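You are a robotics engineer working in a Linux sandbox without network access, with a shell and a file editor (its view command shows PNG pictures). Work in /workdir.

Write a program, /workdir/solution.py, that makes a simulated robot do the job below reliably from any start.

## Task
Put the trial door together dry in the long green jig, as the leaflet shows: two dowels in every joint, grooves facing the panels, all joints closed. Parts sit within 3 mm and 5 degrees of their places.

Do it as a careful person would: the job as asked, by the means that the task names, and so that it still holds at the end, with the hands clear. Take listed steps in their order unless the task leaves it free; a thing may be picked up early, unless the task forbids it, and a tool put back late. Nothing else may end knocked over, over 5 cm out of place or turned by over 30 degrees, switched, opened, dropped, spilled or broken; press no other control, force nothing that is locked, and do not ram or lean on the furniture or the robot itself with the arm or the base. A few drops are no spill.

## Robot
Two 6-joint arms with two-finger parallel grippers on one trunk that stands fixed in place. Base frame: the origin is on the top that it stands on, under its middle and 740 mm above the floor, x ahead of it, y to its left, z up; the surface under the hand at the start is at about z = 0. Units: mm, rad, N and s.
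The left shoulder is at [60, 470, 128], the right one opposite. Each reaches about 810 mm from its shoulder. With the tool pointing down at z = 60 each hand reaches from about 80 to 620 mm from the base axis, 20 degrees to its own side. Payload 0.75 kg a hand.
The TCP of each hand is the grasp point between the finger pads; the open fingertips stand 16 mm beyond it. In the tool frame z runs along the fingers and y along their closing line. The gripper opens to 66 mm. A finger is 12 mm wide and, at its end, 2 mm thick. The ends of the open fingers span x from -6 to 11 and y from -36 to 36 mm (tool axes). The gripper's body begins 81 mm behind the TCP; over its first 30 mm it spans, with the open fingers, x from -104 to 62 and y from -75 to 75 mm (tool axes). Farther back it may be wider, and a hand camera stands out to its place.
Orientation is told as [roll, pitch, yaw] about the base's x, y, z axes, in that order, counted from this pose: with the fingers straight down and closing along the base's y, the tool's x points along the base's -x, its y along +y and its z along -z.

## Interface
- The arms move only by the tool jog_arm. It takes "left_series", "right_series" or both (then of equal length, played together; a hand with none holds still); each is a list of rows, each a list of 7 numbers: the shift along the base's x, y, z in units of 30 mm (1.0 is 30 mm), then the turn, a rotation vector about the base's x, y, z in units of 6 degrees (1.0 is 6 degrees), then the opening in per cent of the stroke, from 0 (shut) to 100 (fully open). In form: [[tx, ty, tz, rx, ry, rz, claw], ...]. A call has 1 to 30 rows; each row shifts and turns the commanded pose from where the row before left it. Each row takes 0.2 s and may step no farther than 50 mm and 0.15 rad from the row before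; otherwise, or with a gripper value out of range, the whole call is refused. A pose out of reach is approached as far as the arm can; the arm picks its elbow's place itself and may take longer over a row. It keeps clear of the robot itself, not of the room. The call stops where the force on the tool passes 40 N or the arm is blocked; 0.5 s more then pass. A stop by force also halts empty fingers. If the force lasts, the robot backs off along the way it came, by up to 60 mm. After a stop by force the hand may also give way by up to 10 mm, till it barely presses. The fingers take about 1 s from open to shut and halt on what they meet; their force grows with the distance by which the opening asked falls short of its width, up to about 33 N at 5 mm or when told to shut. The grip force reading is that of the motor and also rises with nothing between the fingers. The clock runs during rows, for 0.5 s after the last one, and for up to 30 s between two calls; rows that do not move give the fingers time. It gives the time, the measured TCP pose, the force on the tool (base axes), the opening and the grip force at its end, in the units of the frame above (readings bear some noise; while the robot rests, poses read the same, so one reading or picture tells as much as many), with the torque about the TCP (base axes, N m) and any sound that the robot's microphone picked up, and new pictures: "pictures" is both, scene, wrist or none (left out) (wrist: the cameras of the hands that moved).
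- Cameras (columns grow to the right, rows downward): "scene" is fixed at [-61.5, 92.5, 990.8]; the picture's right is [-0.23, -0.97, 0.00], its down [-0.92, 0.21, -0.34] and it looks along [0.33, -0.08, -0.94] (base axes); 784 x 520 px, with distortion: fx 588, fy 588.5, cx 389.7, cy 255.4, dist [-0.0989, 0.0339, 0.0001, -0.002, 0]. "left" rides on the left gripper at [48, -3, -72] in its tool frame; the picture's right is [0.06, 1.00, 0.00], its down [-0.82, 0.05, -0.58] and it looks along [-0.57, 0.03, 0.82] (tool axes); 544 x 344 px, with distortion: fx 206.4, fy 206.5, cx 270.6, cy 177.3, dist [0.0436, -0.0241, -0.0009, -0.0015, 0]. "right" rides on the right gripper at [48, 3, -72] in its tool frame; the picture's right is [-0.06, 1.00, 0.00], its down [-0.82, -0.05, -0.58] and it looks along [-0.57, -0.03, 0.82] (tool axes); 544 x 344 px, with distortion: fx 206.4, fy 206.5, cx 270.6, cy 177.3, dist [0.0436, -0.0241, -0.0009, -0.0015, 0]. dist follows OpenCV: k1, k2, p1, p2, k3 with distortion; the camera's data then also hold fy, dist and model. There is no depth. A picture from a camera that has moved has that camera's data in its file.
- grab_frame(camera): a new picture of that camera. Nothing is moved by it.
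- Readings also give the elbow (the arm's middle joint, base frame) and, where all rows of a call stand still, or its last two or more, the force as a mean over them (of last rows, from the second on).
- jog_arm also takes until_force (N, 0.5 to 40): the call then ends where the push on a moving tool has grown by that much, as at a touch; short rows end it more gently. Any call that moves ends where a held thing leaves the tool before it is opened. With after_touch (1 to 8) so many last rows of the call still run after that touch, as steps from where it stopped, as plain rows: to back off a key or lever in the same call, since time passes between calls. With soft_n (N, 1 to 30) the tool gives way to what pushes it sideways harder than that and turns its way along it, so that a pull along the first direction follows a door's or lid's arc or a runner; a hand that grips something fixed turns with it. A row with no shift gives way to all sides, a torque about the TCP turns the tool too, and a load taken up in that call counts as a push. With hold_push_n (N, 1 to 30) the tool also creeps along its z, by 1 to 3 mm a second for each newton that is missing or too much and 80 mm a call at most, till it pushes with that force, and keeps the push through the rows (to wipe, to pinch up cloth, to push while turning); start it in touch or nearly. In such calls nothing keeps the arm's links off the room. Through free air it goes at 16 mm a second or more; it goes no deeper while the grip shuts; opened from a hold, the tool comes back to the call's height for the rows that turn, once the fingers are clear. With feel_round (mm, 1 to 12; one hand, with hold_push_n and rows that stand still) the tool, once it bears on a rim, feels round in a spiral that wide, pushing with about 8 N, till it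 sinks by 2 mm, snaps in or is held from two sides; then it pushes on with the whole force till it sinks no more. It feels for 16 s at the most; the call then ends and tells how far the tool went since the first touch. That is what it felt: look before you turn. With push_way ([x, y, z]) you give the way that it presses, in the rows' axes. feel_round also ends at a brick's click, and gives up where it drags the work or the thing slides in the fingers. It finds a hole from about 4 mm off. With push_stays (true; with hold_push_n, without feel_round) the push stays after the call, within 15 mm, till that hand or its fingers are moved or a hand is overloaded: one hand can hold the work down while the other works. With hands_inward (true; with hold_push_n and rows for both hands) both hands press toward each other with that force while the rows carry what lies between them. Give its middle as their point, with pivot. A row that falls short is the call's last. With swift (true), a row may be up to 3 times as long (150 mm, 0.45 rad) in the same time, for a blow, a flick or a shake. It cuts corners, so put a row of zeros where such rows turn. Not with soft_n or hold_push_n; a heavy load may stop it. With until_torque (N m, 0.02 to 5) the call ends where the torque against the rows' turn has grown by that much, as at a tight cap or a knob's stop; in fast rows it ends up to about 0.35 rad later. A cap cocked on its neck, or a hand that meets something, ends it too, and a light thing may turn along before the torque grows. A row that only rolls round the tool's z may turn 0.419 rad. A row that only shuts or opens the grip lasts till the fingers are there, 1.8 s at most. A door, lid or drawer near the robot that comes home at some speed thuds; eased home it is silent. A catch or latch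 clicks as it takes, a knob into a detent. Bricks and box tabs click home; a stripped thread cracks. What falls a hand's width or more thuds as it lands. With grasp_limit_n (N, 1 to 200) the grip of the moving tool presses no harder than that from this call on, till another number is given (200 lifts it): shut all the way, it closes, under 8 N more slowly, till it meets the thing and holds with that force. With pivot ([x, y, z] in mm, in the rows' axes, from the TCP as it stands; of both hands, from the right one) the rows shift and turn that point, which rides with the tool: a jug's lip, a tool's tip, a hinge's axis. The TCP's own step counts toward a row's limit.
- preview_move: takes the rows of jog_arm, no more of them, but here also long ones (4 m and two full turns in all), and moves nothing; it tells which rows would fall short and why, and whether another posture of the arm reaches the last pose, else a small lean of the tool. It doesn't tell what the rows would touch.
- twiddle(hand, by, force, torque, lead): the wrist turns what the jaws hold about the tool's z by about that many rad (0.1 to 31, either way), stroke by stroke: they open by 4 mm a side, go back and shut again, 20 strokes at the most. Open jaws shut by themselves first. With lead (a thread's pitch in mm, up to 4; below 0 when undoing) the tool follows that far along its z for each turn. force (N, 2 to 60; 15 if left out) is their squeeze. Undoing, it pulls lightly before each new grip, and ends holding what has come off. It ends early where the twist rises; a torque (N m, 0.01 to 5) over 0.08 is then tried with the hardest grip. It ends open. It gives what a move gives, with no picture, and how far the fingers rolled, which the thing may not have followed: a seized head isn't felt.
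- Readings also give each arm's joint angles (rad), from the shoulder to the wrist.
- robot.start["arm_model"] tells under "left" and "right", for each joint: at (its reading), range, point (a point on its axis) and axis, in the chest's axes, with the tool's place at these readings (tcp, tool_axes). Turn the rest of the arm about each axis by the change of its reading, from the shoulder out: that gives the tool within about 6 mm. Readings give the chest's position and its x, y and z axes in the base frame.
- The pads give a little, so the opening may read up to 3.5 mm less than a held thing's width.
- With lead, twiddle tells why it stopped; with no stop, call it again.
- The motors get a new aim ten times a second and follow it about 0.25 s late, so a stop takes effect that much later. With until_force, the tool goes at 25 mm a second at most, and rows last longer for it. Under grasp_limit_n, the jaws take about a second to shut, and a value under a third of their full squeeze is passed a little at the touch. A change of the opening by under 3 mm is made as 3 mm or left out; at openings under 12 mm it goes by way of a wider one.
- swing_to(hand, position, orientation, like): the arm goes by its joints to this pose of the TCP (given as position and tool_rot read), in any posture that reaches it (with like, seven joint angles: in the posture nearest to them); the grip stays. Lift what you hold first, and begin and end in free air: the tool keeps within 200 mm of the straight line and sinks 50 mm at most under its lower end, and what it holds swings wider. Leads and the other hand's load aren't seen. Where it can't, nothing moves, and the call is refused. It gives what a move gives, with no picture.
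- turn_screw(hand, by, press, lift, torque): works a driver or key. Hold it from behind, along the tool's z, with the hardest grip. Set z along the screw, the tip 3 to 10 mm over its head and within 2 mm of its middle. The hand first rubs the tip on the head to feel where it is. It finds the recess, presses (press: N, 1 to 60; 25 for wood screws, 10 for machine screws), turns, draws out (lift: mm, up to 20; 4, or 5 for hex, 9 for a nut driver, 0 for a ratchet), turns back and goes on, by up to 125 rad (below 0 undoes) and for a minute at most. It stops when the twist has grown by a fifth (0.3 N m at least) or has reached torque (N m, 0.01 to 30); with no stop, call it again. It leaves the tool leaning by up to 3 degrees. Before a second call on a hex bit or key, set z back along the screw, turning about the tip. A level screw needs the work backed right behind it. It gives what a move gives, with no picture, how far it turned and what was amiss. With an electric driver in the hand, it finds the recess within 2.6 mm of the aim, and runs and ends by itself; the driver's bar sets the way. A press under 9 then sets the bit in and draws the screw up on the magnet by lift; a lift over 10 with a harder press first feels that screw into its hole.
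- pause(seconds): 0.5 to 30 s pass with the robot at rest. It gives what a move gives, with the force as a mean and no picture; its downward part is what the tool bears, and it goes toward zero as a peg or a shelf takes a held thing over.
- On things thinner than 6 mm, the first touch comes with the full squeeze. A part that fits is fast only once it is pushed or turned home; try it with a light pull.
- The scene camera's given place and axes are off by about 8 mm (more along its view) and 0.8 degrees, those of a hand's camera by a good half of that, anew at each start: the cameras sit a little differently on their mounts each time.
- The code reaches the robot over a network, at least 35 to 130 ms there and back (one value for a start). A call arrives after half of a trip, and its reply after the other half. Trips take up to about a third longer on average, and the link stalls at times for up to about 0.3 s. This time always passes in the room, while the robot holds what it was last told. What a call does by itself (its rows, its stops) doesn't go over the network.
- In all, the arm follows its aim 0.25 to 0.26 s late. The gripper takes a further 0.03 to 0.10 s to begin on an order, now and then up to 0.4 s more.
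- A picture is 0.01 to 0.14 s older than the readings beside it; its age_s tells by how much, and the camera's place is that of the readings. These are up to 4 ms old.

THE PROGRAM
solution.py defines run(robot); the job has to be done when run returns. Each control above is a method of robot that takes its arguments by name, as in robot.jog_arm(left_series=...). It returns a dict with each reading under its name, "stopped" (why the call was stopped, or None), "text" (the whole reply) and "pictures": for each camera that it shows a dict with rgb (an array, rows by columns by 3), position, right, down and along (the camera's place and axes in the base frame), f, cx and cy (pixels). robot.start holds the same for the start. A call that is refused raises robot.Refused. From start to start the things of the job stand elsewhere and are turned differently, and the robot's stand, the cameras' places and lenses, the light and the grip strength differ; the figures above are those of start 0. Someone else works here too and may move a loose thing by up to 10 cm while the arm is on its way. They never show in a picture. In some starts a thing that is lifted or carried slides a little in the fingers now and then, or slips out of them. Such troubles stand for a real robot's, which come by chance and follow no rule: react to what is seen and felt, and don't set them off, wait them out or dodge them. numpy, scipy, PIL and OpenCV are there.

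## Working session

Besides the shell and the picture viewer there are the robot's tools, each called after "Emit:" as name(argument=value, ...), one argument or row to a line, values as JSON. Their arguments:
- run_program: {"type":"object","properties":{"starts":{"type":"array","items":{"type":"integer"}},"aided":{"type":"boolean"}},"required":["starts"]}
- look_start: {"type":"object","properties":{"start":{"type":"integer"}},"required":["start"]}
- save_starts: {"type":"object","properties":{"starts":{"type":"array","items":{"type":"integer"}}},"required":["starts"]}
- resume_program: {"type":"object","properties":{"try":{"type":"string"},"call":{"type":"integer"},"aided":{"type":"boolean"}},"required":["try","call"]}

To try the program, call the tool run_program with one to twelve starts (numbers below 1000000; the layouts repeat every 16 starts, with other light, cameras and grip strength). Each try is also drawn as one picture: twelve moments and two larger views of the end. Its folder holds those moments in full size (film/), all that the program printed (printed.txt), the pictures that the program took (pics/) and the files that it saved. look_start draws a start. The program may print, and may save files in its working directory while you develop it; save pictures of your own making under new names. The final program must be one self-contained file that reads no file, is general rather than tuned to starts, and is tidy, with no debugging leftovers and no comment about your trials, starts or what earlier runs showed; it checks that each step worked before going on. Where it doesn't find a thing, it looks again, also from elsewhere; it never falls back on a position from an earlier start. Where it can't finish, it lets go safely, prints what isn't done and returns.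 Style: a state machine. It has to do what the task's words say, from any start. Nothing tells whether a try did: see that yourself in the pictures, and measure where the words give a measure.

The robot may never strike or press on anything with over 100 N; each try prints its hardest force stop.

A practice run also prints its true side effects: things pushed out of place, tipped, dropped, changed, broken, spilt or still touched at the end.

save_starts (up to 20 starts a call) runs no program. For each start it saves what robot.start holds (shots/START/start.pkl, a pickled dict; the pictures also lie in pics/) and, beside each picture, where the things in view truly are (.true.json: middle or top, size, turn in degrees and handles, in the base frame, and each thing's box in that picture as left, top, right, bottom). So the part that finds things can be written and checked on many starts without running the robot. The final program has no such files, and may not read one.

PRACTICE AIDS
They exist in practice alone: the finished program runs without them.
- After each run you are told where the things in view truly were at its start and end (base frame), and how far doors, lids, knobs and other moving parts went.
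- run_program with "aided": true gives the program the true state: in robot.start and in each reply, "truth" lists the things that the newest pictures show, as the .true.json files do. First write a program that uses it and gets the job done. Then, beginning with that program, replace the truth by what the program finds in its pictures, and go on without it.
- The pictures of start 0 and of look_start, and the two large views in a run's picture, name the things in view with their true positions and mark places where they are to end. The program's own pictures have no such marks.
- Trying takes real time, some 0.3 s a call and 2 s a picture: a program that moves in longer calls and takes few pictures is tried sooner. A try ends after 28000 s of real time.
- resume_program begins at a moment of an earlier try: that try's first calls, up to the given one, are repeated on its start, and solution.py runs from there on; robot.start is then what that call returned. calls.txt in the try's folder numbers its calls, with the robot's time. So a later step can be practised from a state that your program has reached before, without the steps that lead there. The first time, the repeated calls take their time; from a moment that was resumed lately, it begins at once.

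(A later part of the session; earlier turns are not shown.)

```bash
cd /workdir && cat src/e_motion.py
```

```text
# ------------------------------------------------------------------------------------ motion

class Trouble(Exception):
    """A step did not go as it should."""


# What stands fixed round the station, as poses and half sizes: the camera's post, the walls on the left
# and behind the bench, and the two leaflets as far forward as they may lean.
FIXTURES = [(pose((0, 0, 400)), (25, 25, 400)), (pose((300, 700, 400)), (900, 90, 900)),
            (pose((760, 0, 400)), (90, 1200, 900))]
FIXTURES += [(pose((465, y, 0), rot(Y * 31 * DEG)) @ pose((50, 0, 150)), (50, 290, 150)) for y in (40, -780)]
ROW_UNITS = np.repeat([30, 6 * DEG], 3)
LEVERS = np.array([450, 450, 350, 220, 220, 180])  # about how far the hand goes as each joint turns


def joint_line(start, end, step):
    return list(np.linspace(start, end, int(norm((end - start) * LEVERS) / step) + 2)[1:])


class Space:
    """The room that an arm and its load have among the things and beside the other arm."""

    def __init__(self, rig, hand, floor=36.0, ignore=(), other_poses=(), opening=None):
        world, other = rig.world, OTHER[hand]
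        self.hand, self.floor, self.opening = hand, floor, opening or max(rig.width(hand), rig.arms[hand].opening)
        boxes = FIXTURES + [(world.place(b) @ pose(b.shape.limits.mean(0)), b.shape.size / 2)
                            for b in world.bodies if b.bearer != hand and b not in ignore]
        self.frames, self.halves = inv([T for T, _ in boxes]), np.array([half for _, half in boxes])
        self.other = np.vstack([arm_balls(other, inverse(other, T), rig.width(other))
                                for T in other_poses or [world.tool(other)]])
        self.load = np.zeros((0, 4))
        for body in world.bodies:
            if body.bearer == hand:
                radius, (low, high) = body.shape.size[0] / 2, body.shape.limits
                grid = [np.linspace(a + radius, b - radius, 1 + int((b - a) / 18)) for a, b in zip(low, high)]
                centres = apply(body.place.value, np.stack(np.meshgrid(*grid), -1).reshape(-1, 3))
                self.load = np.c_[centres, np.full(len(centres), radius)]

    def gaps(self, T, spare=0.0):
        """The arm's gap to each obstacle at a pose of the tool; the last is far below zero if it is out of reach."""
        q = inverse(self.hand, T)
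        balls = np.vstack([arm_balls(self.hand, q, self.opening), np.c_[apply(T, self.load[:, :3]), self.load[:, 3]]])
        centres, radii = balls[:, :3], balls[:, 3]
        local = centres @ self.frames[:, :3, :3].transpose(0, 2, 1) + self.frames[:, None, :3, 3]
        things = box_distance(local, self.halves[:, None])
        arm = (cdist(centres, self.other[:, :3]) - self.other[:, 3]).min(1) - 10
        gaps = (np.vstack([things, arm, centres[:, 2] - self.floor]) - radii).min(1)
        return np.append(gaps, 1000 if comfortable(self.hand, q, spare) else -1000)

    def room(self, T, spare=0.0):
        return self.gaps(T, spare).min()

    def route(self, start, goal, margin=18.0):
        """Waypoints of a short way that keeps a margin, which may shrink toward what is near the way's ends."""
        random, ends = np.random.default_rng(0), [(T, self.gaps(T)) for T in (start, goal)]

        def free(q):
            T, wanted = forward(self.hand, q)[0], margin
            for end, gaps in ends:
                way = span(T, end)
                wanted = np.minimum(wanted, np.r_[gaps[:-1] - 2 + 0.08 * way, gaps[-1] if way < 50 else margin])
            return np.allclose(inverse(self.hand, T), q) and (self.gaps(T) >= wanted).all()

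        def grow(tree, aim):
            branch = min(tree, key=lambda path: norm((path[-1] - aim) * LEVERS))
            steps = list(takewhile(free, joint_line(branch[-1], aim, 12)))
            tree += [branch + steps[:count] for count in (len(steps) // 2, len(steps)) if count]
            return branch + steps

        roots = np.array([inverse(self.hand, T) for T in (start, goal)])
        trees, aim, paths = [[[root]] for root in roots], roots[1], [None, None]
        for attempt in range(1500):
            first = attempt % 2
            paths[first] = grow(trees[first], aim)
            paths[1 - first] = grow(trees[1 - first], paths[first][-1])
            if np.allclose(paths[0][-1], paths[1][-1]):
                break
            share = np.clip(random.uniform(-0.5, 1.5), 0, 1)
            aim = (1 - share, share) @ roots + random.normal(0, random.choice((25, 60, 150)), 6) / LEVERS
        else:
            raise Trouble("there is no free way")
        way = paths[0] + paths[1][-2::-1]
        for _ in range(80 * bool(attempt)):
            a, b = sorted(random.choice(len(way), 2, replace=False))
            shortcut = joint_line(way[a], way[b], 12)
            if len(shortcut) < b - a and all(map(free, random.permutation(shortcut))):
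                way[a + 1:b + 1] = shortcut
        return [forward(self.hand, q)[0] for q in way[:0:-2][::-1]]


class Arm:
    """The commanded state of an arm, and the dead band that friction gives each of its joints."""

    SCATTER = DEG * np.array([0.08, 0.12, 0.14, 0.09, 0.11, 0.1])  # of where each joint stops

    def __init__(self, hand, reply):
        self.hand, self.aim, self.opening = hand, read_pose(reply, hand), 66.0
        self.leads = np.array([(-0.1, -0.2, -0.77, -0.13, -0.35, -0.11), (0.12, 0.8, 0.27, 0.18, 0.21, 0.11)]) * DEG

    def lead(self, q, ways):
        """By how much the command has to lead joints that move these ways, or that are to stay put."""
        reach = norm((apply(forward(self.hand, q)[0], -80 * Z) - shoulder(self.hand))[:2])
        back, forth = self.leads - np.outer((0.0052, 0.00245), np.eye(6)[1]) * reach * DEG
        return (forth + back) / 2 + np.sign(ways) * (forth - back) / 2

    def learn(self, q, travel):
        miss = np.clip(inverse(self.hand, self.aim) - q - self.lead(q, travel), -0.4 * DEG, 0.4 * DEG)
        self.leads += miss * (travel != 0) * (0.12 + np.outer((-0.06, 0.06), np.sign(travel)))

    def commands(self, q, postures):
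        """Commanded poses that take the joints through postures, and each joint's last stretch of travel."""
        aims, travel = [], np.zeros(6)
        for posture in postures:
            change = posture - q
            moves = np.abs(change) > np.where(change * travel > 0, 0.0, 0.04 * DEG)
            travel = np.where(moves, change + travel * (change * travel > 0), travel)
            q = q + change * moves
            aims.append(forward(self.hand, q + self.lead(q, travel))[0])
        return aims + aims[-1:], travel

    def rows(self, aims):
        rows = []
        for aim in aims:
            step = np.round(difference(aim, self.aim) / ROW_UNITS, 3)
            rows.append([*map(float, step), float(np.clip(self.opening / 0.66, 0, 100))])
            self.aim = shifted(self.aim, step * ROW_UNITS)
        return rows


class Rig:
    """The robot, moved in true poses: its errors, as far as the world knows them, are allowed for."""

    def __init__(self, robot):
        self.robot, self.reply = robot, robot.start
        self.arms = {h: Arm(h, self.reply) for h in SIDE}
        told = {name: Picture(name, data, self.reply).told for name, data in self.reply["pictures"].items()}
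        self.world = World(told["scene"], {h: inv(read_pose(self.reply, h)) @ told[h] for h in SIDE},
                           {h: read_posture(self.reply, h) for h in SIDE})

    def take(self, reply):
        self.reply = reply
        for hand in SIDE:
            self.world.moved(hand, read_posture(reply, hand))

    def width(self, hand):
        return self.reply[hand + "_grip_width"]

    def force(self, hand):
        return np.array(self.reply.get(hand + "_mean force", self.reply[hand + "_ft_force"]))

    def picture(self, camera):
        data = self.robot.grab_frame(camera=camera)["pictures"][camera]
        return self.world.mask(Picture(camera, data, self.reply))

    def play(self, aims, **options):
        """Sends commanded poses, one for each row.  Tells whether the call was cut short."""
        count = max(map(len, aims.values()))
        for first in range(0, count, 30):
            series = {h + "_series": self.arms[h].rows((a + a[-1:] * count)[first:min(first + 30, count)])
                      for h, a in aims.items()}
            self.take(self.robot.jog_arm(**series, **options))
            if self.reply["stopped"] or "out of reach" in self.reply["text"]:
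                return True
        return False

    def swing(self, hand, command):
        """Gives the joints a command outright, which leaves the commanded pose exactly known."""
        aim = forward(hand, command)[0]
        angles = Rotation.from_matrix(aim[:3, :3] @ TOOL_DOWN).as_euler("xyz")
        self.take(self.robot.swing_to(hand=hand, position=aim[:3, 3].tolist(), orientation=angles.tolist(),
                                      like=np.insert(command, 2, 0).tolist()))
        self.arms[hand].aim = aim

    def relax(self, hand):
        """Lets an arm stay where it is without pushing."""
        q = self.world.q[hand]
        try:
            self.swing(hand, q + self.arms[hand].lead(q, 0))
        except self.robot.Refused:
            log('  RELAX REFUSED')
            self.arms[hand].aim = read_pose(self.reply, hand)

    def follow(self, paths):
        """Takes one arm or both through lists of joint readings."""
        plans = {hand: self.arms[hand].commands(self.world.q[hand], path) for hand, path in paths.items()}
        if self.play({hand: aims for hand, (aims, _) in plans.items()}):
            for hand in paths:
                self.relax(hand)
            raise Trouble("a move was cut short")
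        return {hand: travel for hand, (_, travel) in plans.items()}

    def free_move(self, paths):
        for hand, travel in self.follow(paths).items():
            log('    lead', hand, np.sign(travel), (inverse(hand, self.arms[hand].aim) - self.world.q[hand] - self.arms[hand].lead(self.world.q[hand], travel)) / DEG)
            self.arms[hand].learn(self.world.q[hand], travel)

    def line(self, hand, waypoints, step=24.0):
        """Joint readings along straight lines through true poses."""
        poses = [self.world.tool(hand)]
        for goal in waypoints:
            count = int(span(goal, poses[-1]) / step) + 1
            poses += [shifted(poses[-1], difference(goal, poses[-1]) * (k + 1) / count) for k in range(count)]
        return np.array([inverse(hand, T) - self.world.joint_error(hand) for T in poses[1:]])

    def go(self, hand, *waypoints, step=24.0):
        self.free_move({hand: self.line(hand, waypoints, step)})

    def travel(self, hand, goal):
        """Goes to a pose by a way that is clear of everything known."""
        self.go(hand, *Space(self, hand).route(self.world.tool(hand), goal))

    def effects(self, hand, point):
        """The shift of a point that rides with the tool, and the turn, that each joint gives."""
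        tool, axes = forward(hand, self.world.q[hand] + self.world.joint_error(hand))
        return adjoint(pose(-apply(tool, point))) @ axes

    def nudge(self, hand, goal, point, limits):
        """A fine move by only those joints that are worth their scatter, judged at a point of the tool."""
        wanted = np.r_[difference(goal @ pose(point), self.world.tool(hand) @ pose(point)) / limits, np.zeros(6)]
        effects = np.r_[self.effects(hand, point) / np.reshape(limits, (6, 1)), np.eye(6) / (6 * DEG)]
        choices = []
        for used in list(product((0, 1), repeat=6))[1:]:
            change = np.linalg.lstsq(effects * used, wanted, rcond=1e-9)[0] * used
            left = np.abs(effects @ change - wanted)
            choices.append((norm(np.maximum(left, 8 * left - 4))**2 + norm(effects * used * Arm.SCATTER)**2, change))
        q, change = self.world.q[hand], min(choices, key=lambda choice: choice[0])[1]
        run_up = -0.4 * DEG * np.sign(change) * (np.abs(change) < 0.2 * DEG)  # a joint sticks at shorter steps
        self.free_move({hand: [q + run_up] * 2 * int(run_up.any()) + joint_line(q, q + change, 8)})

    def sink(self, hand, point, depth):
        """Joint readings that lower a point of the tool by the shoulder alone, so that it cannot stray."""
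        q = self.world.q[hand]
        return joint_line(q, q - np.eye(6)[1] * depth / self.effects(hand, point)[2, 1], 3)

    def sweep(self, hand, path, point, sway=(0, 0)):
        """Follows a path in touch, while the wrist lets a point of the tool circle by so much along x and y."""
        if any(sway):
            path = [*path] + [path[-1]] * (28 - len(path))
            k = np.arange(1, len(path) + 1)[:, None]
            circle = np.c_[np.cos(0.9 * k), np.sin(0.9 * k)] * np.minimum(np.minimum(k, k[::-1] - 1) / 12, 1) * sway
            path = path + np.pad(circle @ inv(self.effects(hand, point)[[0, 1, 5], 3:]).T[:2], ((0, 0), (3, 0)))
        self.follow({hand: path})

    def bear(self, hand, force, seconds=3.0, **options):
        """Presses straight down for a while."""
        self.play({hand: [self.arms[hand].aim] * int(5 * seconds)}, hold_push_n=force, push_way=[0, 0, -1], **options)
        log('  bear', force, options, self.force(hand), extra(self.reply['text'])[:1], self.reply['time_s'])
        self.relax(hand)

    def jaws(self, hand, opening):
        self.arms[hand].opening = opening
        self.play({hand: [self.arms[hand].aim] * 3})
```

```bash
cd /workdir && cat src/f_job.py
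```

```text
# ----------------------------------------------------------------------------------- the job

HOME = {"left": pose((350, 460, 300), pointing(-45)), "right": pose((340, -540, 300), pointing(60))}
SLIDE_HEIGHT = 27.0  # above its seat, at which a part is slid onto its neighbour
APPROACH = 13.0  # the gap up to which a part is carried before it is aimed by sight

# Where the left hand looks round from, counted from the jig's middle, with heading and tilt.  The right mirrors it.
OUTLOOKS = (((-40, 170, 260), 0, 0), ((60, 290, 290), -90, 0), ((-10, 170, 270), 50, 0), ((-80, 130, 140), 0, 20),
            ((-30, 150, 120), -70, 0), ((0, 170, 200), -90, 30), ((110, 190, 260), -20, 0))


class Piece:
    """A place in the door: what goes there, on which piece it sits and where, and which hand puts it there."""

    def __init__(self, name, shape, hand, support, seat, sideways=0):
        self.name, self.shape, self.hand, self.support, self.seat = name, shape, hand, support, seat
        self.sideways = sideways  # it is slid in from the left (1) or right (-1), so that groove and panel meet
        self.body, self.grip, self.setbacks = None, None, 0
        self.entry = {LOWER_RAIL: JIG_TOP - JIG_FLOOR, PANEL: GROOVE_DEEP, UPPER_RAIL: DOWEL_LONG - UPRIGHT_BORE,
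                      DOWEL: support and support.shape.size[2] - seat[2, 3]}.get(shape, DOWEL_LONG - RAIL_BORE)


def leaflet(jig, first_side):
    """The pieces in the leaflet's order.

    Uprights and panels, whose order is free, begin on the given side.  The uprights come up once
    more before the top rail, to be checked for leaning.
    """
    rail = Piece("bottom rail", LOWER_RAIL, "left", jig, pose(JIG_FLOOR * Z))
    groove = RAIL_HIGH - GROOVE_DEEP
    filling = [Piece("right stile", STILE, "left", rail, pose((0, JOINTS[2], RAIL_HIGH))),
               Piece("right panel", PANEL, "right", rail, pose((0, JOINTS[2] / 2, groove))),
               Piece("muntin", MUNTIN, "left", rail, pose((0, JOINTS[1], RAIL_HIGH))),
               Piece("left panel", PANEL, "right", rail, pose((0, JOINTS[0] / 2, groove))),
               Piece("left stile", STILE, "left", rail, pose((0, JOINTS[0], RAIL_HIGH)) @ HALF_TURN)]
    lower, upper = [], []
    for upright, hand in zip(filling[::-2], ("left", "left", "right")):
        for y in sorted(HOLES, reverse=hand == "right"):
            bore = pose(upright.seat[:3, 3] + y * Y)
            lower.append(Piece("dowel under the " + upright.name, DOWEL, hand, rail, raised(bore, -RAIL_BORE)))
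            upper.append(Piece("dowel in the " + upright.name, DOWEL, hand, upright,
                               inv(upright.seat) @ raised(bore, UPRIGHT_LONG - UPRIGHT_BORE)))
    top = Piece("top rail", UPPER_RAIL, "right", rail, pose((RAIL_HIGH + UPRIGHT_LONG) * Z))
    filling = filling[::-SIDE[first_side]]
    for piece in filling[1:]:
        piece.sideways = -SIDE[first_side]
    return [rail, *lower, *filling, *upper, *filling[::2], top]


class Job:
    """The state machine.  Each state is a method that returns the name of the next one."""

    def __init__(self, robot):
        self.rig = Rig(robot)
        self.world = self.rig.world
        self.state, self.watched = "survey", {}
        self.todo, self.done = [], []
        self.jig = self.rack = self.piece = self.part = self.hand = None

    def run(self):
        while self.state:
            if self.state != 'take_stock': save(self, '%s %s t=%.0f' % (self.state, self.piece and self.piece.name, self.rig.reply['time_s']))
            try:
                self.state = getattr(self, self.state)()
            except Trouble as trouble:
                log('TROUBLE', self.state, trouble)
                self.failed, self.trouble, self.state = self.state, trouble, "recover"

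    # -- looking

    def outlooks(self, hand):
        middle, side = self.world.place(self.jig)[:3, 3] * (1, 1, 0), SIDE[hand]
        return [pose(middle + np.multiply(place, (1, side, 1)), pointing(heading * side, tilt))
                for place, heading, tilt in OUTLOOKS]

    def look(self, cameras, *bodies):
        """Takes pictures and fits the fixed things and these bodies.  Tells the share found of the last one."""
        found = []
        for camera in cameras:
            picture = self.rig.picture(camera)
            fits = [self.world.observe(picture, body) for body in dict.fromkeys((self.jig, self.rack, *bodies))]
            found.append(fits[-1])
            log('  look', camera, ' '.join('%.2f/%d' % x for x in fits)); save(self)
        shares, counts = np.array(found).T
        return shares @ counts / max(counts.sum(), 1)

    def watch(self, hand, target, other_poses):
        """Puts a hand's camera where it sees a point from the front, out of the other arm's way."""
        world, side = self.world, SIDE[hand]
        space = Space(self.rig, hand, other_poses=[world.tool(OTHER[hand]), *other_poses], opening=66.0)
        last, there = self.watched.get(hand, (np.inf, None))
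        if norm(target - last) < 30 and span(world.tool(hand), there) < 15 and space.room(there) > 10:
            return
        views = product((180, 210, 250, 300, 360), (45, 33, 57, 22, 70, 12), (72, 60, 82, 48), (12, 34))
        for distance, swing, slant, dip in sorted(views, key=lambda v: v[0] + 2 * abs(v[1] - 45) + 2 * abs(v[2] - 72)):
            heading = (swing - 90) * side
            sight, axes = pointing(heading, slant)[:, 2] * distance, pointing(heading, slant - dip)
            T = pose(target - sight - axes @ world.mount[hand].value[:3, 3], axes)
            if space.room(T, 5) > 20 and world.cast(target - sight, sight[None])[0][0] > 1 - 45 / distance:
                log('  watch', hand, distance, swing, slant, dip)
                self.rig.arms[hand].opening, self.watched[hand] = 66.0, (target, T)
                return self.rig.travel(hand, T)
        raise Trouble("there is no place to watch from")

    def make_way(self, hand, poses):
        """Sends the other arm home if it is in the way of these poses."""
        other = OTHER[hand]
        if Space(self.rig, other, floor=0.0, ignore=self.world.bodies, other_poses=poses).room(self.world.tool(other)) < 15:
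            self.rig.travel(other, HOME[other])

    # -- the piece in hand

    def seat(self, piece=None):
        piece = piece or self.piece
        return self.world.place(piece.support.body) @ piece.seat

    def hover(self, gap):
        """The part's pose at a gap from where it first meets the door."""
        side = self.piece.sideways
        if not side:
            return self.seat() @ pose((self.piece.entry + gap) * Z)
        return self.seat() @ pose((0, side * (gap + 4), SLIDE_HEIGHT + 2)) @ turn(-3.5 * DEG * side * X, self.lip())

    def poised(self):
        """The pose from which the shoulder alone lowers the part to where it enters the door."""
        way = self.rig.effects(self.hand, self.in_tool())[:, 1]
        gap = np.clip(self.height() - self.piece.entry, 4, 5.5)
        return shifted(self.seat() @ pose(self.piece.entry * Z), way / way[2] * gap)

    def lip(self):
        """The point of the part that first meets the door."""
        return -self.piece.sideways * self.piece.shape.size[1] / 2 * Y

    def in_tool(self, point=(0, 0, 0)):
        return apply(self.part.place.value, point)

    def pinch(self):
        """The point of the part that lies between the fingers."""
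        return apply(inv(self.world.place(self.part)) @ self.world.tool(self.hand), FINGERTIP - 4 * Z) * (0, 1, 1)

    def neighbours(self):
        """The seated bodies round the present piece's place, from the bottom up."""
        piece = self.piece
        return [p.body for p in dict.fromkeys(self.done) if p is not piece and (p.shape, piece.shape) != (DOWEL, DOWEL)
                and abs((inv(self.seat()) @ self.seat(p))[1, 3]) < (p.shape.size[1] + piece.shape.size[1]) / 2 + 20]

    def miss(self, goal, point=(0, 0, 0)):
        """By how much a point of the part, and its axes, are off a pose, in the jig's axes."""
        off = difference(self.world.place(self.part) @ pose(point), goal @ pose(point))
        return (off.reshape(2, 3) @ self.world.place(self.jig)[:3, :3]).ravel()

    def height(self):
        return self.miss(self.seat())[2]

    def pinched(self):
        return abs(self.rig.width(self.hand) - self.piece.shape.size[0] + 1) < 2.2

    def tool_for(self, place):
        return place @ inv(self.part.place.value)

    def look_at_door(self, slack=1.0):
        """Fits the part and its neighbours, which may have been pushed a little, from both hands."""
        for body in self.neighbours():
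            self.world.loosen(body, np.multiply(slack, (0.02, 0.05, 0.02, 1e-4, 0.001, 1e-4)), 5 * Z)
        return self.look([OTHER[self.hand], self.hand], *self.neighbours(), self.part)

    def look_at_load(self, slack=1.0, alone=False):
        """Fits the held part, which may have slid in the fingers."""
        if not self.pinched():
            raise Trouble("the part has left the hand")
        self.world.loosen(self.part, np.multiply(slack, (0.02, 0.1, 0.1, 0.003, 0.001, 0.0005)), self.pinch())
        return self.look([self.hand], self.part) if alone else self.look_at_door(slack)

    def nudge(self, goal, point, limits):
        """Moves the part unseen till it should be within limits of a pose."""
        for _ in range(4):
            if (np.abs(self.miss(goal(), point)) < limits).all():
                return
            self.rig.nudge(self.hand, self.tool_for(goal()), self.in_tool(point), limits)
            log('   nudge', fd(self.miss(goal(), point)))

    def settle(self, goal, point, leeway):
        """Moves the part till it is seen near a pose, which is reckoned anew after each look."""
        _, long, high = self.piece.shape.size
        limits = np.r_[leeway, 1.5, min(3 / long, 2.5 / high, 0.025), min(2.5 / high, 0.025), min(1.6 / long, 0.025)]
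        for attempt in range(6):
            self.nudge(goal, point, limits)
            self.look_at_load()
            log('  align', fd(self.miss(goal(), point)))
            if (np.abs(self.miss(goal(), point)) < limits * (1.1 + 0.15 * attempt)).all():
                return
        raise Trouble("the part cannot be brought into line")

    def close_on(self, place):
        """Grips the part, taking it to be at this place."""
        rig, world, hand, goal = self.rig, self.world, self.hand, place @ self.piece.grip
        rig.go(hand, goal, step=8)
        for _ in range(3):
            log('  grasp off', difference(world.tool(hand), goal)[:3])
            if norm(difference(world.tool(hand), goal)[:3]) < 1.3:
                break
            rig.nudge(hand, goal, FINGERTIP, (0.8, 0.8, 1, 0.02, 0.02, 0.02))
        rig.jaws(hand, 0.0)
        log('  width', rig.width(hand), rig.reply[hand + '_gripper_force'])
        if not self.pinched():
            raise Trouble("the fingers did not close on the part")
        held, pinch = inv(world.tool(hand)) @ world.place(self.part), self.pinch()
        held = turn(np.cross(held[:3, 0], Y * np.sign(held[1, 0])), apply(held, pinch)) @ held
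        held[1, 3] -= apply(held, pinch)[1]
        world.put(self.part, hand, held, (0.3, 0.4, 0.4, 0.01, 0.01, 0.008), pinch)

    def choose_grip(self, hand, sources):
        """One of the part's poses, and a pose of the tool in its axes that suits it there and at its seat."""
        shape, side, places = self.piece.shape, SIDE[hand], (self.hover(APPROACH), self.seat())
        space = Space(self.rig, hand, 5.0, [self.part], [HOME[OTHER[hand]]], shape.size[0] + 16)
        facing = HALF_TURN if self.seat()[0, 0] < 0 else np.eye(4)
        depths = {DOWEL: (11,), LOWER_RAIL: (13,)}.get(shape, (20, 16, 12))
        offsets = [y for y in (0, 5, -5, 15, 30, 40, 46) if abs(y) < max(shape.size[1] / 2 - 12, 1)]
        best, least = (None, None), np.inf
        for depth, offset, tilt in product(depths, offsets, range(0, 63, 3)):
            cost = tilt + abs(offset) - depth
            grip = facing @ pose((0, offset * side, shape.size[2] - depth), pointing(-90 * side, tilt)) @ pose(-FINGERTIP)
            apart = box_distance(apply(grip, HAND_BALLS[:, :3]) - shape.limits.mean(0), shape.size / 2)
            if cost >= least or (apart < HAND_BALLS[:, 3] + 3).any():
                continue
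            cost += 2 * max(48 - inverse(hand, places[0] @ grip)[2] / DEG, 0)
            later = min(space.room(place @ grip, 7) for place in places)
            for source in sources:
                room = min(later, *(space.room(raised(source @ grip, up), 4) for up in (0, 25, 50)))
                if room > -1 and cost + 4 * max(5 - room, 0) < least:
                    best, least = (source, grip), cost + 4 * max(5 - room, 0)
                    log('  grip', hand, depth, offset, tilt, round(room, 1), round(inverse(hand, places[0] @ grip)[2] / DEG))
        return best

    # -- states

    def survey(self):
        """Finds the jig and the rack, and learns the arms' errors while the hands look round."""
        rig, world = self.rig, self.world
        for hand in SIDE:
            if world.tool(hand)[2, 3] < 280:
                rig.play({hand: [raised(rig.arms[hand].aim, up) for up in (20, 40, 60)]})
            rig.swing(hand, inverse(hand, HOME[hand]))
        scene, *pictures = (rig.picture(camera) for camera in ("scene", *SIDE))
        self.jig, self.rack = (find_standing(world, [scene], shape, spread=(10, 30, 1.5, 0.002, 0.002, 0.05))[0]
                               for shape in (JIG, RACK))
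        self.rack.shape = FULL_RACK
        for body in (self.jig, self.rack):
            if world.place(body)[0, 0] < 0:
                world.turn_about(body)
        for count in range(len(OUTLOOKS)):
            rig.free_move({hand: rig.line(hand, [self.outlooks(hand)[count]]) for hand in SIDE})
            for hand in SIDE:
                picture = rig.picture(hand)
                if count == 0:
                    world.see_fingers(picture)
                    world.mask(picture)
                if count in (0, 3) and hand == "left":
                    for body in (self.jig, self.rack):
                        world.loosen(body, (1, 8, 0.5, 0.001, 0.001, 0.003))
                fits = [world.observe(picture, body) for body in (self.jig, self.rack)]
                log('  look', hand, ' '.join('%.2f/%d' % x for x in fits))
                pictures += [picture] * bool(world.tool(hand)[2, 3] > 230)
        self.pictures = [world.mask(picture) for picture in pictures]
        # The row of dowels also fits one place along.
        places, scores = [self.rack.place.value @ pose(k * RACK_PITCH * Y) for k in range(-2, 3)], []
        for self.rack.place.value in places:
            scores.append(evidence(world, self.pictures, self.rack, need=np.inf))
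        self.rack.place.value = places[int(np.argmax(scores))]
        log('rack', np.round(scores))
        rig.take(rig.reply)
        return "take_stock"

    def take_stock(self):
        """Finds the parts, and tells the rails apart by their bores and the uprights by their grooves."""
        rig, world, pictures = self.rig, self.world, self.pictures
        rails = find_standing(world, pictures, UPPER_RAIL, 2)
        uprights = find_standing(world, pictures, ANY_UPRIGHT, 3)
        for _ in range(2):
            find_standing(world, pictures, PANEL)
        floor = RAIL_HIGH - GROOVE_DEEP
        bores = [min(shade(world, pictures, rail, [(0, y + d, floor) for d in HOLES], 8 * Y) for y in JOINTS)
                 for rail in rails]
        rails[int(np.argmin(bores))].shape = LOWER_RAIL
        rig.take(rig.reply)
        top = np.mean([apply(world.place(body), UPRIGHT_LONG * Z) for body in uprights], 0)
        for place, heading, tilt in (((0, -45, 50), 60, 0), ((0, 10, 50), -90, 25)):
            rig.travel("left", pose(top + place, pointing(heading, tilt)))
            pictures.append(rig.picture("left"))
            fits = [world.observe(pictures[-1], body) for body in (self.jig, *uprights)]
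            log('  look', ' '.join('%.2f/%d' % x for x in fits))
        ends = np.array([[shade(world, pictures, body, [(0, y, UPRIGHT_LONG - z) for z in range(10, 100, 10)], 4.5 * X)
                          for y in (WIDE / 2, -WIDE / 2)] for body in uprights])
        log('bores', np.round(bores, 2), 'ends', np.round(ends, 2).tolist())
        for body, (ahead, behind) in zip(uprights, ends):
            body.shape = MUNTIN if max(ahead, behind) == ends.max(1).min() else STILE
            if behind < ahead:
                world.turn_about(body)
        rig.take(rig.reply)
        log('jig', fmt(world.place(self.jig)), [world.errors[h][0].value / DEG for h in SIDE])
        log('\n'.join('%s %s' % (b.shape.size, fmt(inv(world.place(self.jig)) @ world.place(b))) for b in world.bodies[1:]))
        self.rack.shape, self.pictures = RACK, []
        for y, *_ in FULL_RACK.pegs:
            world.add(DOWEL, pose((0, y, RACK_FLOOR)), (0.2, 0.2, 0.3, 0.005, 0.005, 1e-4), self.rack)
        jig = Piece("jig", JIG, None, None, np.eye(4))
        jig.body = self.jig
        self.todo = leaflet(jig, "left" if world.place(self.jig)[1, 3] > 62 else "right")
        return "choose"

    def choose(self):
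        """Picks the next piece, a part for it, and the way to grip that part."""
        world = self.world
        if not self.todo:
            return "finish"
        self.piece = piece = self.todo[0]
        self.part, self.hand = piece.body, piece.hand
        if piece.body:
            return "revisit"
        spare = [b for b in world.bodies if b.shape is piece.shape and b.bearer in (None, self.rack)]
        if not spare:
            return "search"
        self.part = max(spare, key=lambda b: world.place(b)[:3, 1] @ self.seat()[:3, 1] if piece.shape is STILE else
                        world.place(b)[1, 3] * (SIDE[piece.hand] if piece.shape is DOWEL else 1))
        source = world.place(self.part)
        sources = [source] + [source @ HALF_TURN] * (piece.shape is not STILE)
        for hand in (piece.hand, OTHER[piece.hand]):
            source, piece.grip = self.choose_grip(hand, sources)
            if source is not None:
                if source is not sources[0]:
                    world.turn_about(self.part)
                self.hand = piece.hand = hand
                return "reach"
        raise Trouble("there is no way to grip the part")

    def reach(self):
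        """Brings the open hand over the part and looks at it from close by."""
        rig, world, hand, part, grip = self.rig, self.world, self.hand, self.part, self.piece.grip
        self.make_way(hand, [raised(world.place(part) @ grip, up) for up in (0, 60)] + [self.hover(APPROACH) @ grip])
        rig.arms[hand].opening = part.shape.size[0] + 16
        rig.travel(hand, raised(world.place(part) @ grip, 45))
        if part.bearer is None:
            world.loosen(part, (12, 2, 2, 0.005, 0.03, 0.03) if part.shape is PANEL else (1, 1, 0.3, 0.002, 0.004, 0.005))
        if self.look([hand], part) < 0.5:
            raise Trouble("the part is not where it was")
        return "grasp"

    def grasp(self):
        """Grips the part and lifts it straight out of its holder, and clear of the leaflet."""
        rig, hand = self.rig, self.hand
        self.close_on(self.world.place(self.part))
        start, space = self.world.tool(hand), Space(rig, hand)
        for up in range(55, 200, 15):
            if space.gaps(raised(start, up))[:len(FIXTURES)].min() > 10 or space.room(raised(start, up + 15)) < -100:
                break
        rig.go(hand, raised(start, 36), step=6)
        rig.go(hand, raised(start, up))
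        self.look_at_load(4, alone=True)
        log('  held', up, fd(difference(self.piece.grip @ self.part.place.value, np.eye(4))))
        return "carry"

    def carry(self):
        """Takes the part to the door, and the other hand to where it can watch."""
        poses = [self.tool_for(self.hover(APPROACH)), self.tool_for(self.seat())]
        self.make_way(self.hand, poses)
        self.rig.travel(self.hand, poses[0])
        self.rig.relax(self.hand)
        self.watch(OTHER[self.hand], apply(self.hover(0), self.lip()), poses)
        self.look_at_load(4)
        log('  held', fd(difference(self.piece.grip @ self.part.place.value, np.eye(4))))
        return "slide" if self.piece.sideways else "poise"

    def slide(self):
        """Slides the part's lower end onto its neighbour; as the hand goes on, the upper end follows."""
        rig, hand, lip = self.rig, self.hand, self.lip()
        self.settle(lambda: self.hover(5), lip, (0.9, 1.5))
        path = rig.line(hand, [self.tool_for(self.hover(-9))], step=0.35)
        rig.sweep(hand, path, self.in_tool(lip), (2.8, 0))
        lifted, top = pose(SLIDE_HEIGHT * Z), lip + 150 * Z
        log('  slid', fd(self.miss(self.seat() @ lifted, lip)), rig.force(hand))
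        self.look_at_load(8)
        log('  slid', fd(self.miss(self.seat() @ lifted, lip)))
        goal = self.seat() @ lifted @ turn(0.6 * self.miss(self.seat())[3] * X, top)
        rig.sweep(hand, rig.line(hand, [self.tool_for(goal @ pose(unit(lip)))], step=0.7), self.in_tool(top), (1, 0))
        self.look_at_load(8)
        log('  swung', fd(self.miss(self.seat() @ lifted, lip)), fd(self.miss(self.seat() @ lifted, top)), rig.force(hand))
        return "poise"

    def poise(self):
        self.settle(self.poised, 0 * Z, {LOWER_RAIL: (0.8, 1), PANEL: (0.5, 0.8)}.get(self.piece.shape, (0.45, 0.45)))
        return "lower"

    def lower(self):
        """Lowers the part onto the door, and rocks it there till it enters."""
        rig, hand, piece = self.rig, self.hand, self.piece
        for sway in (0, 1.3, 2.2):
            path = rig.sink(hand, self.in_tool(), self.height() - piece.entry + 7)
            rig.sweep(hand, path, self.in_tool(), (sway, sway))
            log('  lower', sway, fd(self.miss(self.seat())), rig.force(hand))
            if self.height() < piece.entry - 3.2 or (sway and piece.shape is DOWEL):
                return "push"
        raise Trouble("the part does not enter")

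    def push(self):
        """Pushes the part home as hard as the grip allows, and stands an upright straight."""
        rig, hand, shape = self.rig, self.hand, self.piece.shape
        rig.bear(hand, 6 if shape in (LOWER_RAIL, PANEL) else 13, 4)
        log('  pushed', fd(self.miss(self.seat())))
        if shape is DOWEL and self.height() > 1.5:
            rig.bear(hand, 13, feel_round=2)
            log('  felt', fd(self.miss(self.seat())))
        if shape in (STILE, MUNTIN):
            self.look_at_load(6)
            log('  seen', fd(self.miss(self.seat())))
            self.nudge(lambda: raised(self.seat(), self.height()), self.pinch(), (0.7, 2, 3, 0.05, 0.05, 0.05))
        return "release"

    def release(self):
        rig, world, hand, piece = self.rig, self.world, self.hand, self.piece
        height = max(self.height(), 0)
        rig.jaws(hand, piece.shape.size[0] + 14)
        along = 0.25 if piece.shape in (DOWEL, STILE, MUNTIN) else 0.8
        world.put(self.part, piece.support.body, raised(piece.seat, height), (0.2, along, 3, 0.004, 0.012, 0.002))
        piece.body = self.part
        rig.go(hand, raised(world.tool(hand), 34), step=10)
        return "check"

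    def revisit(self):
        """Brings both hands back to a piece that is already in the door."""
        rig, hand = self.rig, self.hand
        poses = [raised(self.seat() @ self.piece.grip, up) for up in (45, 0)]
        self.make_way(hand, poses)
        rig.arms[hand].opening = self.piece.shape.size[0] + 20
        rig.travel(hand, poses[0])
        self.watch(OTHER[hand], apply(self.seat(), self.piece.shape.size[2] * Z / 3), poses)
        self.world.loosen(self.part, (0.1, 0.1, 0.5, 0.002, 0.012, 0.002))
        return "check"

    def check(self):
        """Measures how the part sits."""
        piece = self.piece
        share = self.look_at_door(3)
        off = self.miss(self.seat(), piece.shape.size[2] * Z)
        log('  RESULT', piece.name, fd(off), round(share, 2))
        if share < 0.4:
            raise Trouble("the part is not seen in its place")
        if off[2] > (2.5 if piece.shape is PANEL else 1.3):
            raise Trouble("the part is not home")
        if piece.shape in (STILE, MUNTIN) and abs(off[0]) > 2:
            raise Trouble("the part leans")
        self.done.append(self.todo.pop(0))
        piece.setbacks = 0
        return "choose"

    def regrip(self):
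        """Closes the fingers where the seated part ought to stand."""
        self.close_on(raised(self.seat(), self.height()))
        return "push"

    def recover(self):
        """Backs out of a step that went wrong, and picks the state to go on from."""
        rig, world, hand, piece = self.rig, self.world, self.hand, self.piece
        if piece is None or piece.setbacks >= 5:
            return "give_up"
        piece.setbacks += 1
        if self.failed == "check":
            return "regrip"
        if self.part and self.part.bearer == hand and self.pinched():
            if self.failed in ("slide", "poise", "lower"):
                up = SLIDE_HEIGHT if piece.sideways else piece.entry + 6
                rig.go(hand, raised(world.tool(hand), up - self.height()), step=4)
                self.look_at_load(10)
                if not piece.sideways or (self.failed == "lower" and piece.setbacks % 3):
                    return "poise"
                rig.go(hand, self.tool_for(self.hover(APPROACH)), step=4)
            return "carry"
        rig.jaws(hand, piece.shape.size[0] + 16)
        if self.failed in ("grasp", "regrip"):
            rig.go(hand, raised(world.tool(hand), 45), step=10)
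        return "revisit" if piece.body and self.part.bearer != hand else "search"

    def search(self):
        """Looks for the part anew, from more and more places."""
        rig, world, pictures = self.rig, self.world, []
        if self.part in world.bodies:
            world.bodies.remove(self.part)
        self.part = self.piece.body = None
        for outlooks in ((0, 1), (2, 6)):
            for hand in SIDE:
                for T in [self.outlooks(hand)[k] for k in outlooks] + [HOME[hand]]:
                    if Space(rig, hand, opening=66.0).room(T) > 20:
                        rig.arms[hand].opening = 66.0
                        rig.travel(hand, T)
                        pictures.append(rig.picture(hand))
            pictures.append(rig.picture("scene"))
            found = find_standing(world, pictures, self.piece.shape)
            rig.take(rig.reply)
            if found:
                return "choose"
        raise Trouble("the part cannot be found")

    def give_up(self):
        print("Not done:", ", ".join(piece.name for piece in self.todo), "-", self.trouble)

    def finish(self):
        for hand in SIDE:
            self.rig.travel(hand, HOME[hand])


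def run(robot):
    Job(robot).run()
```

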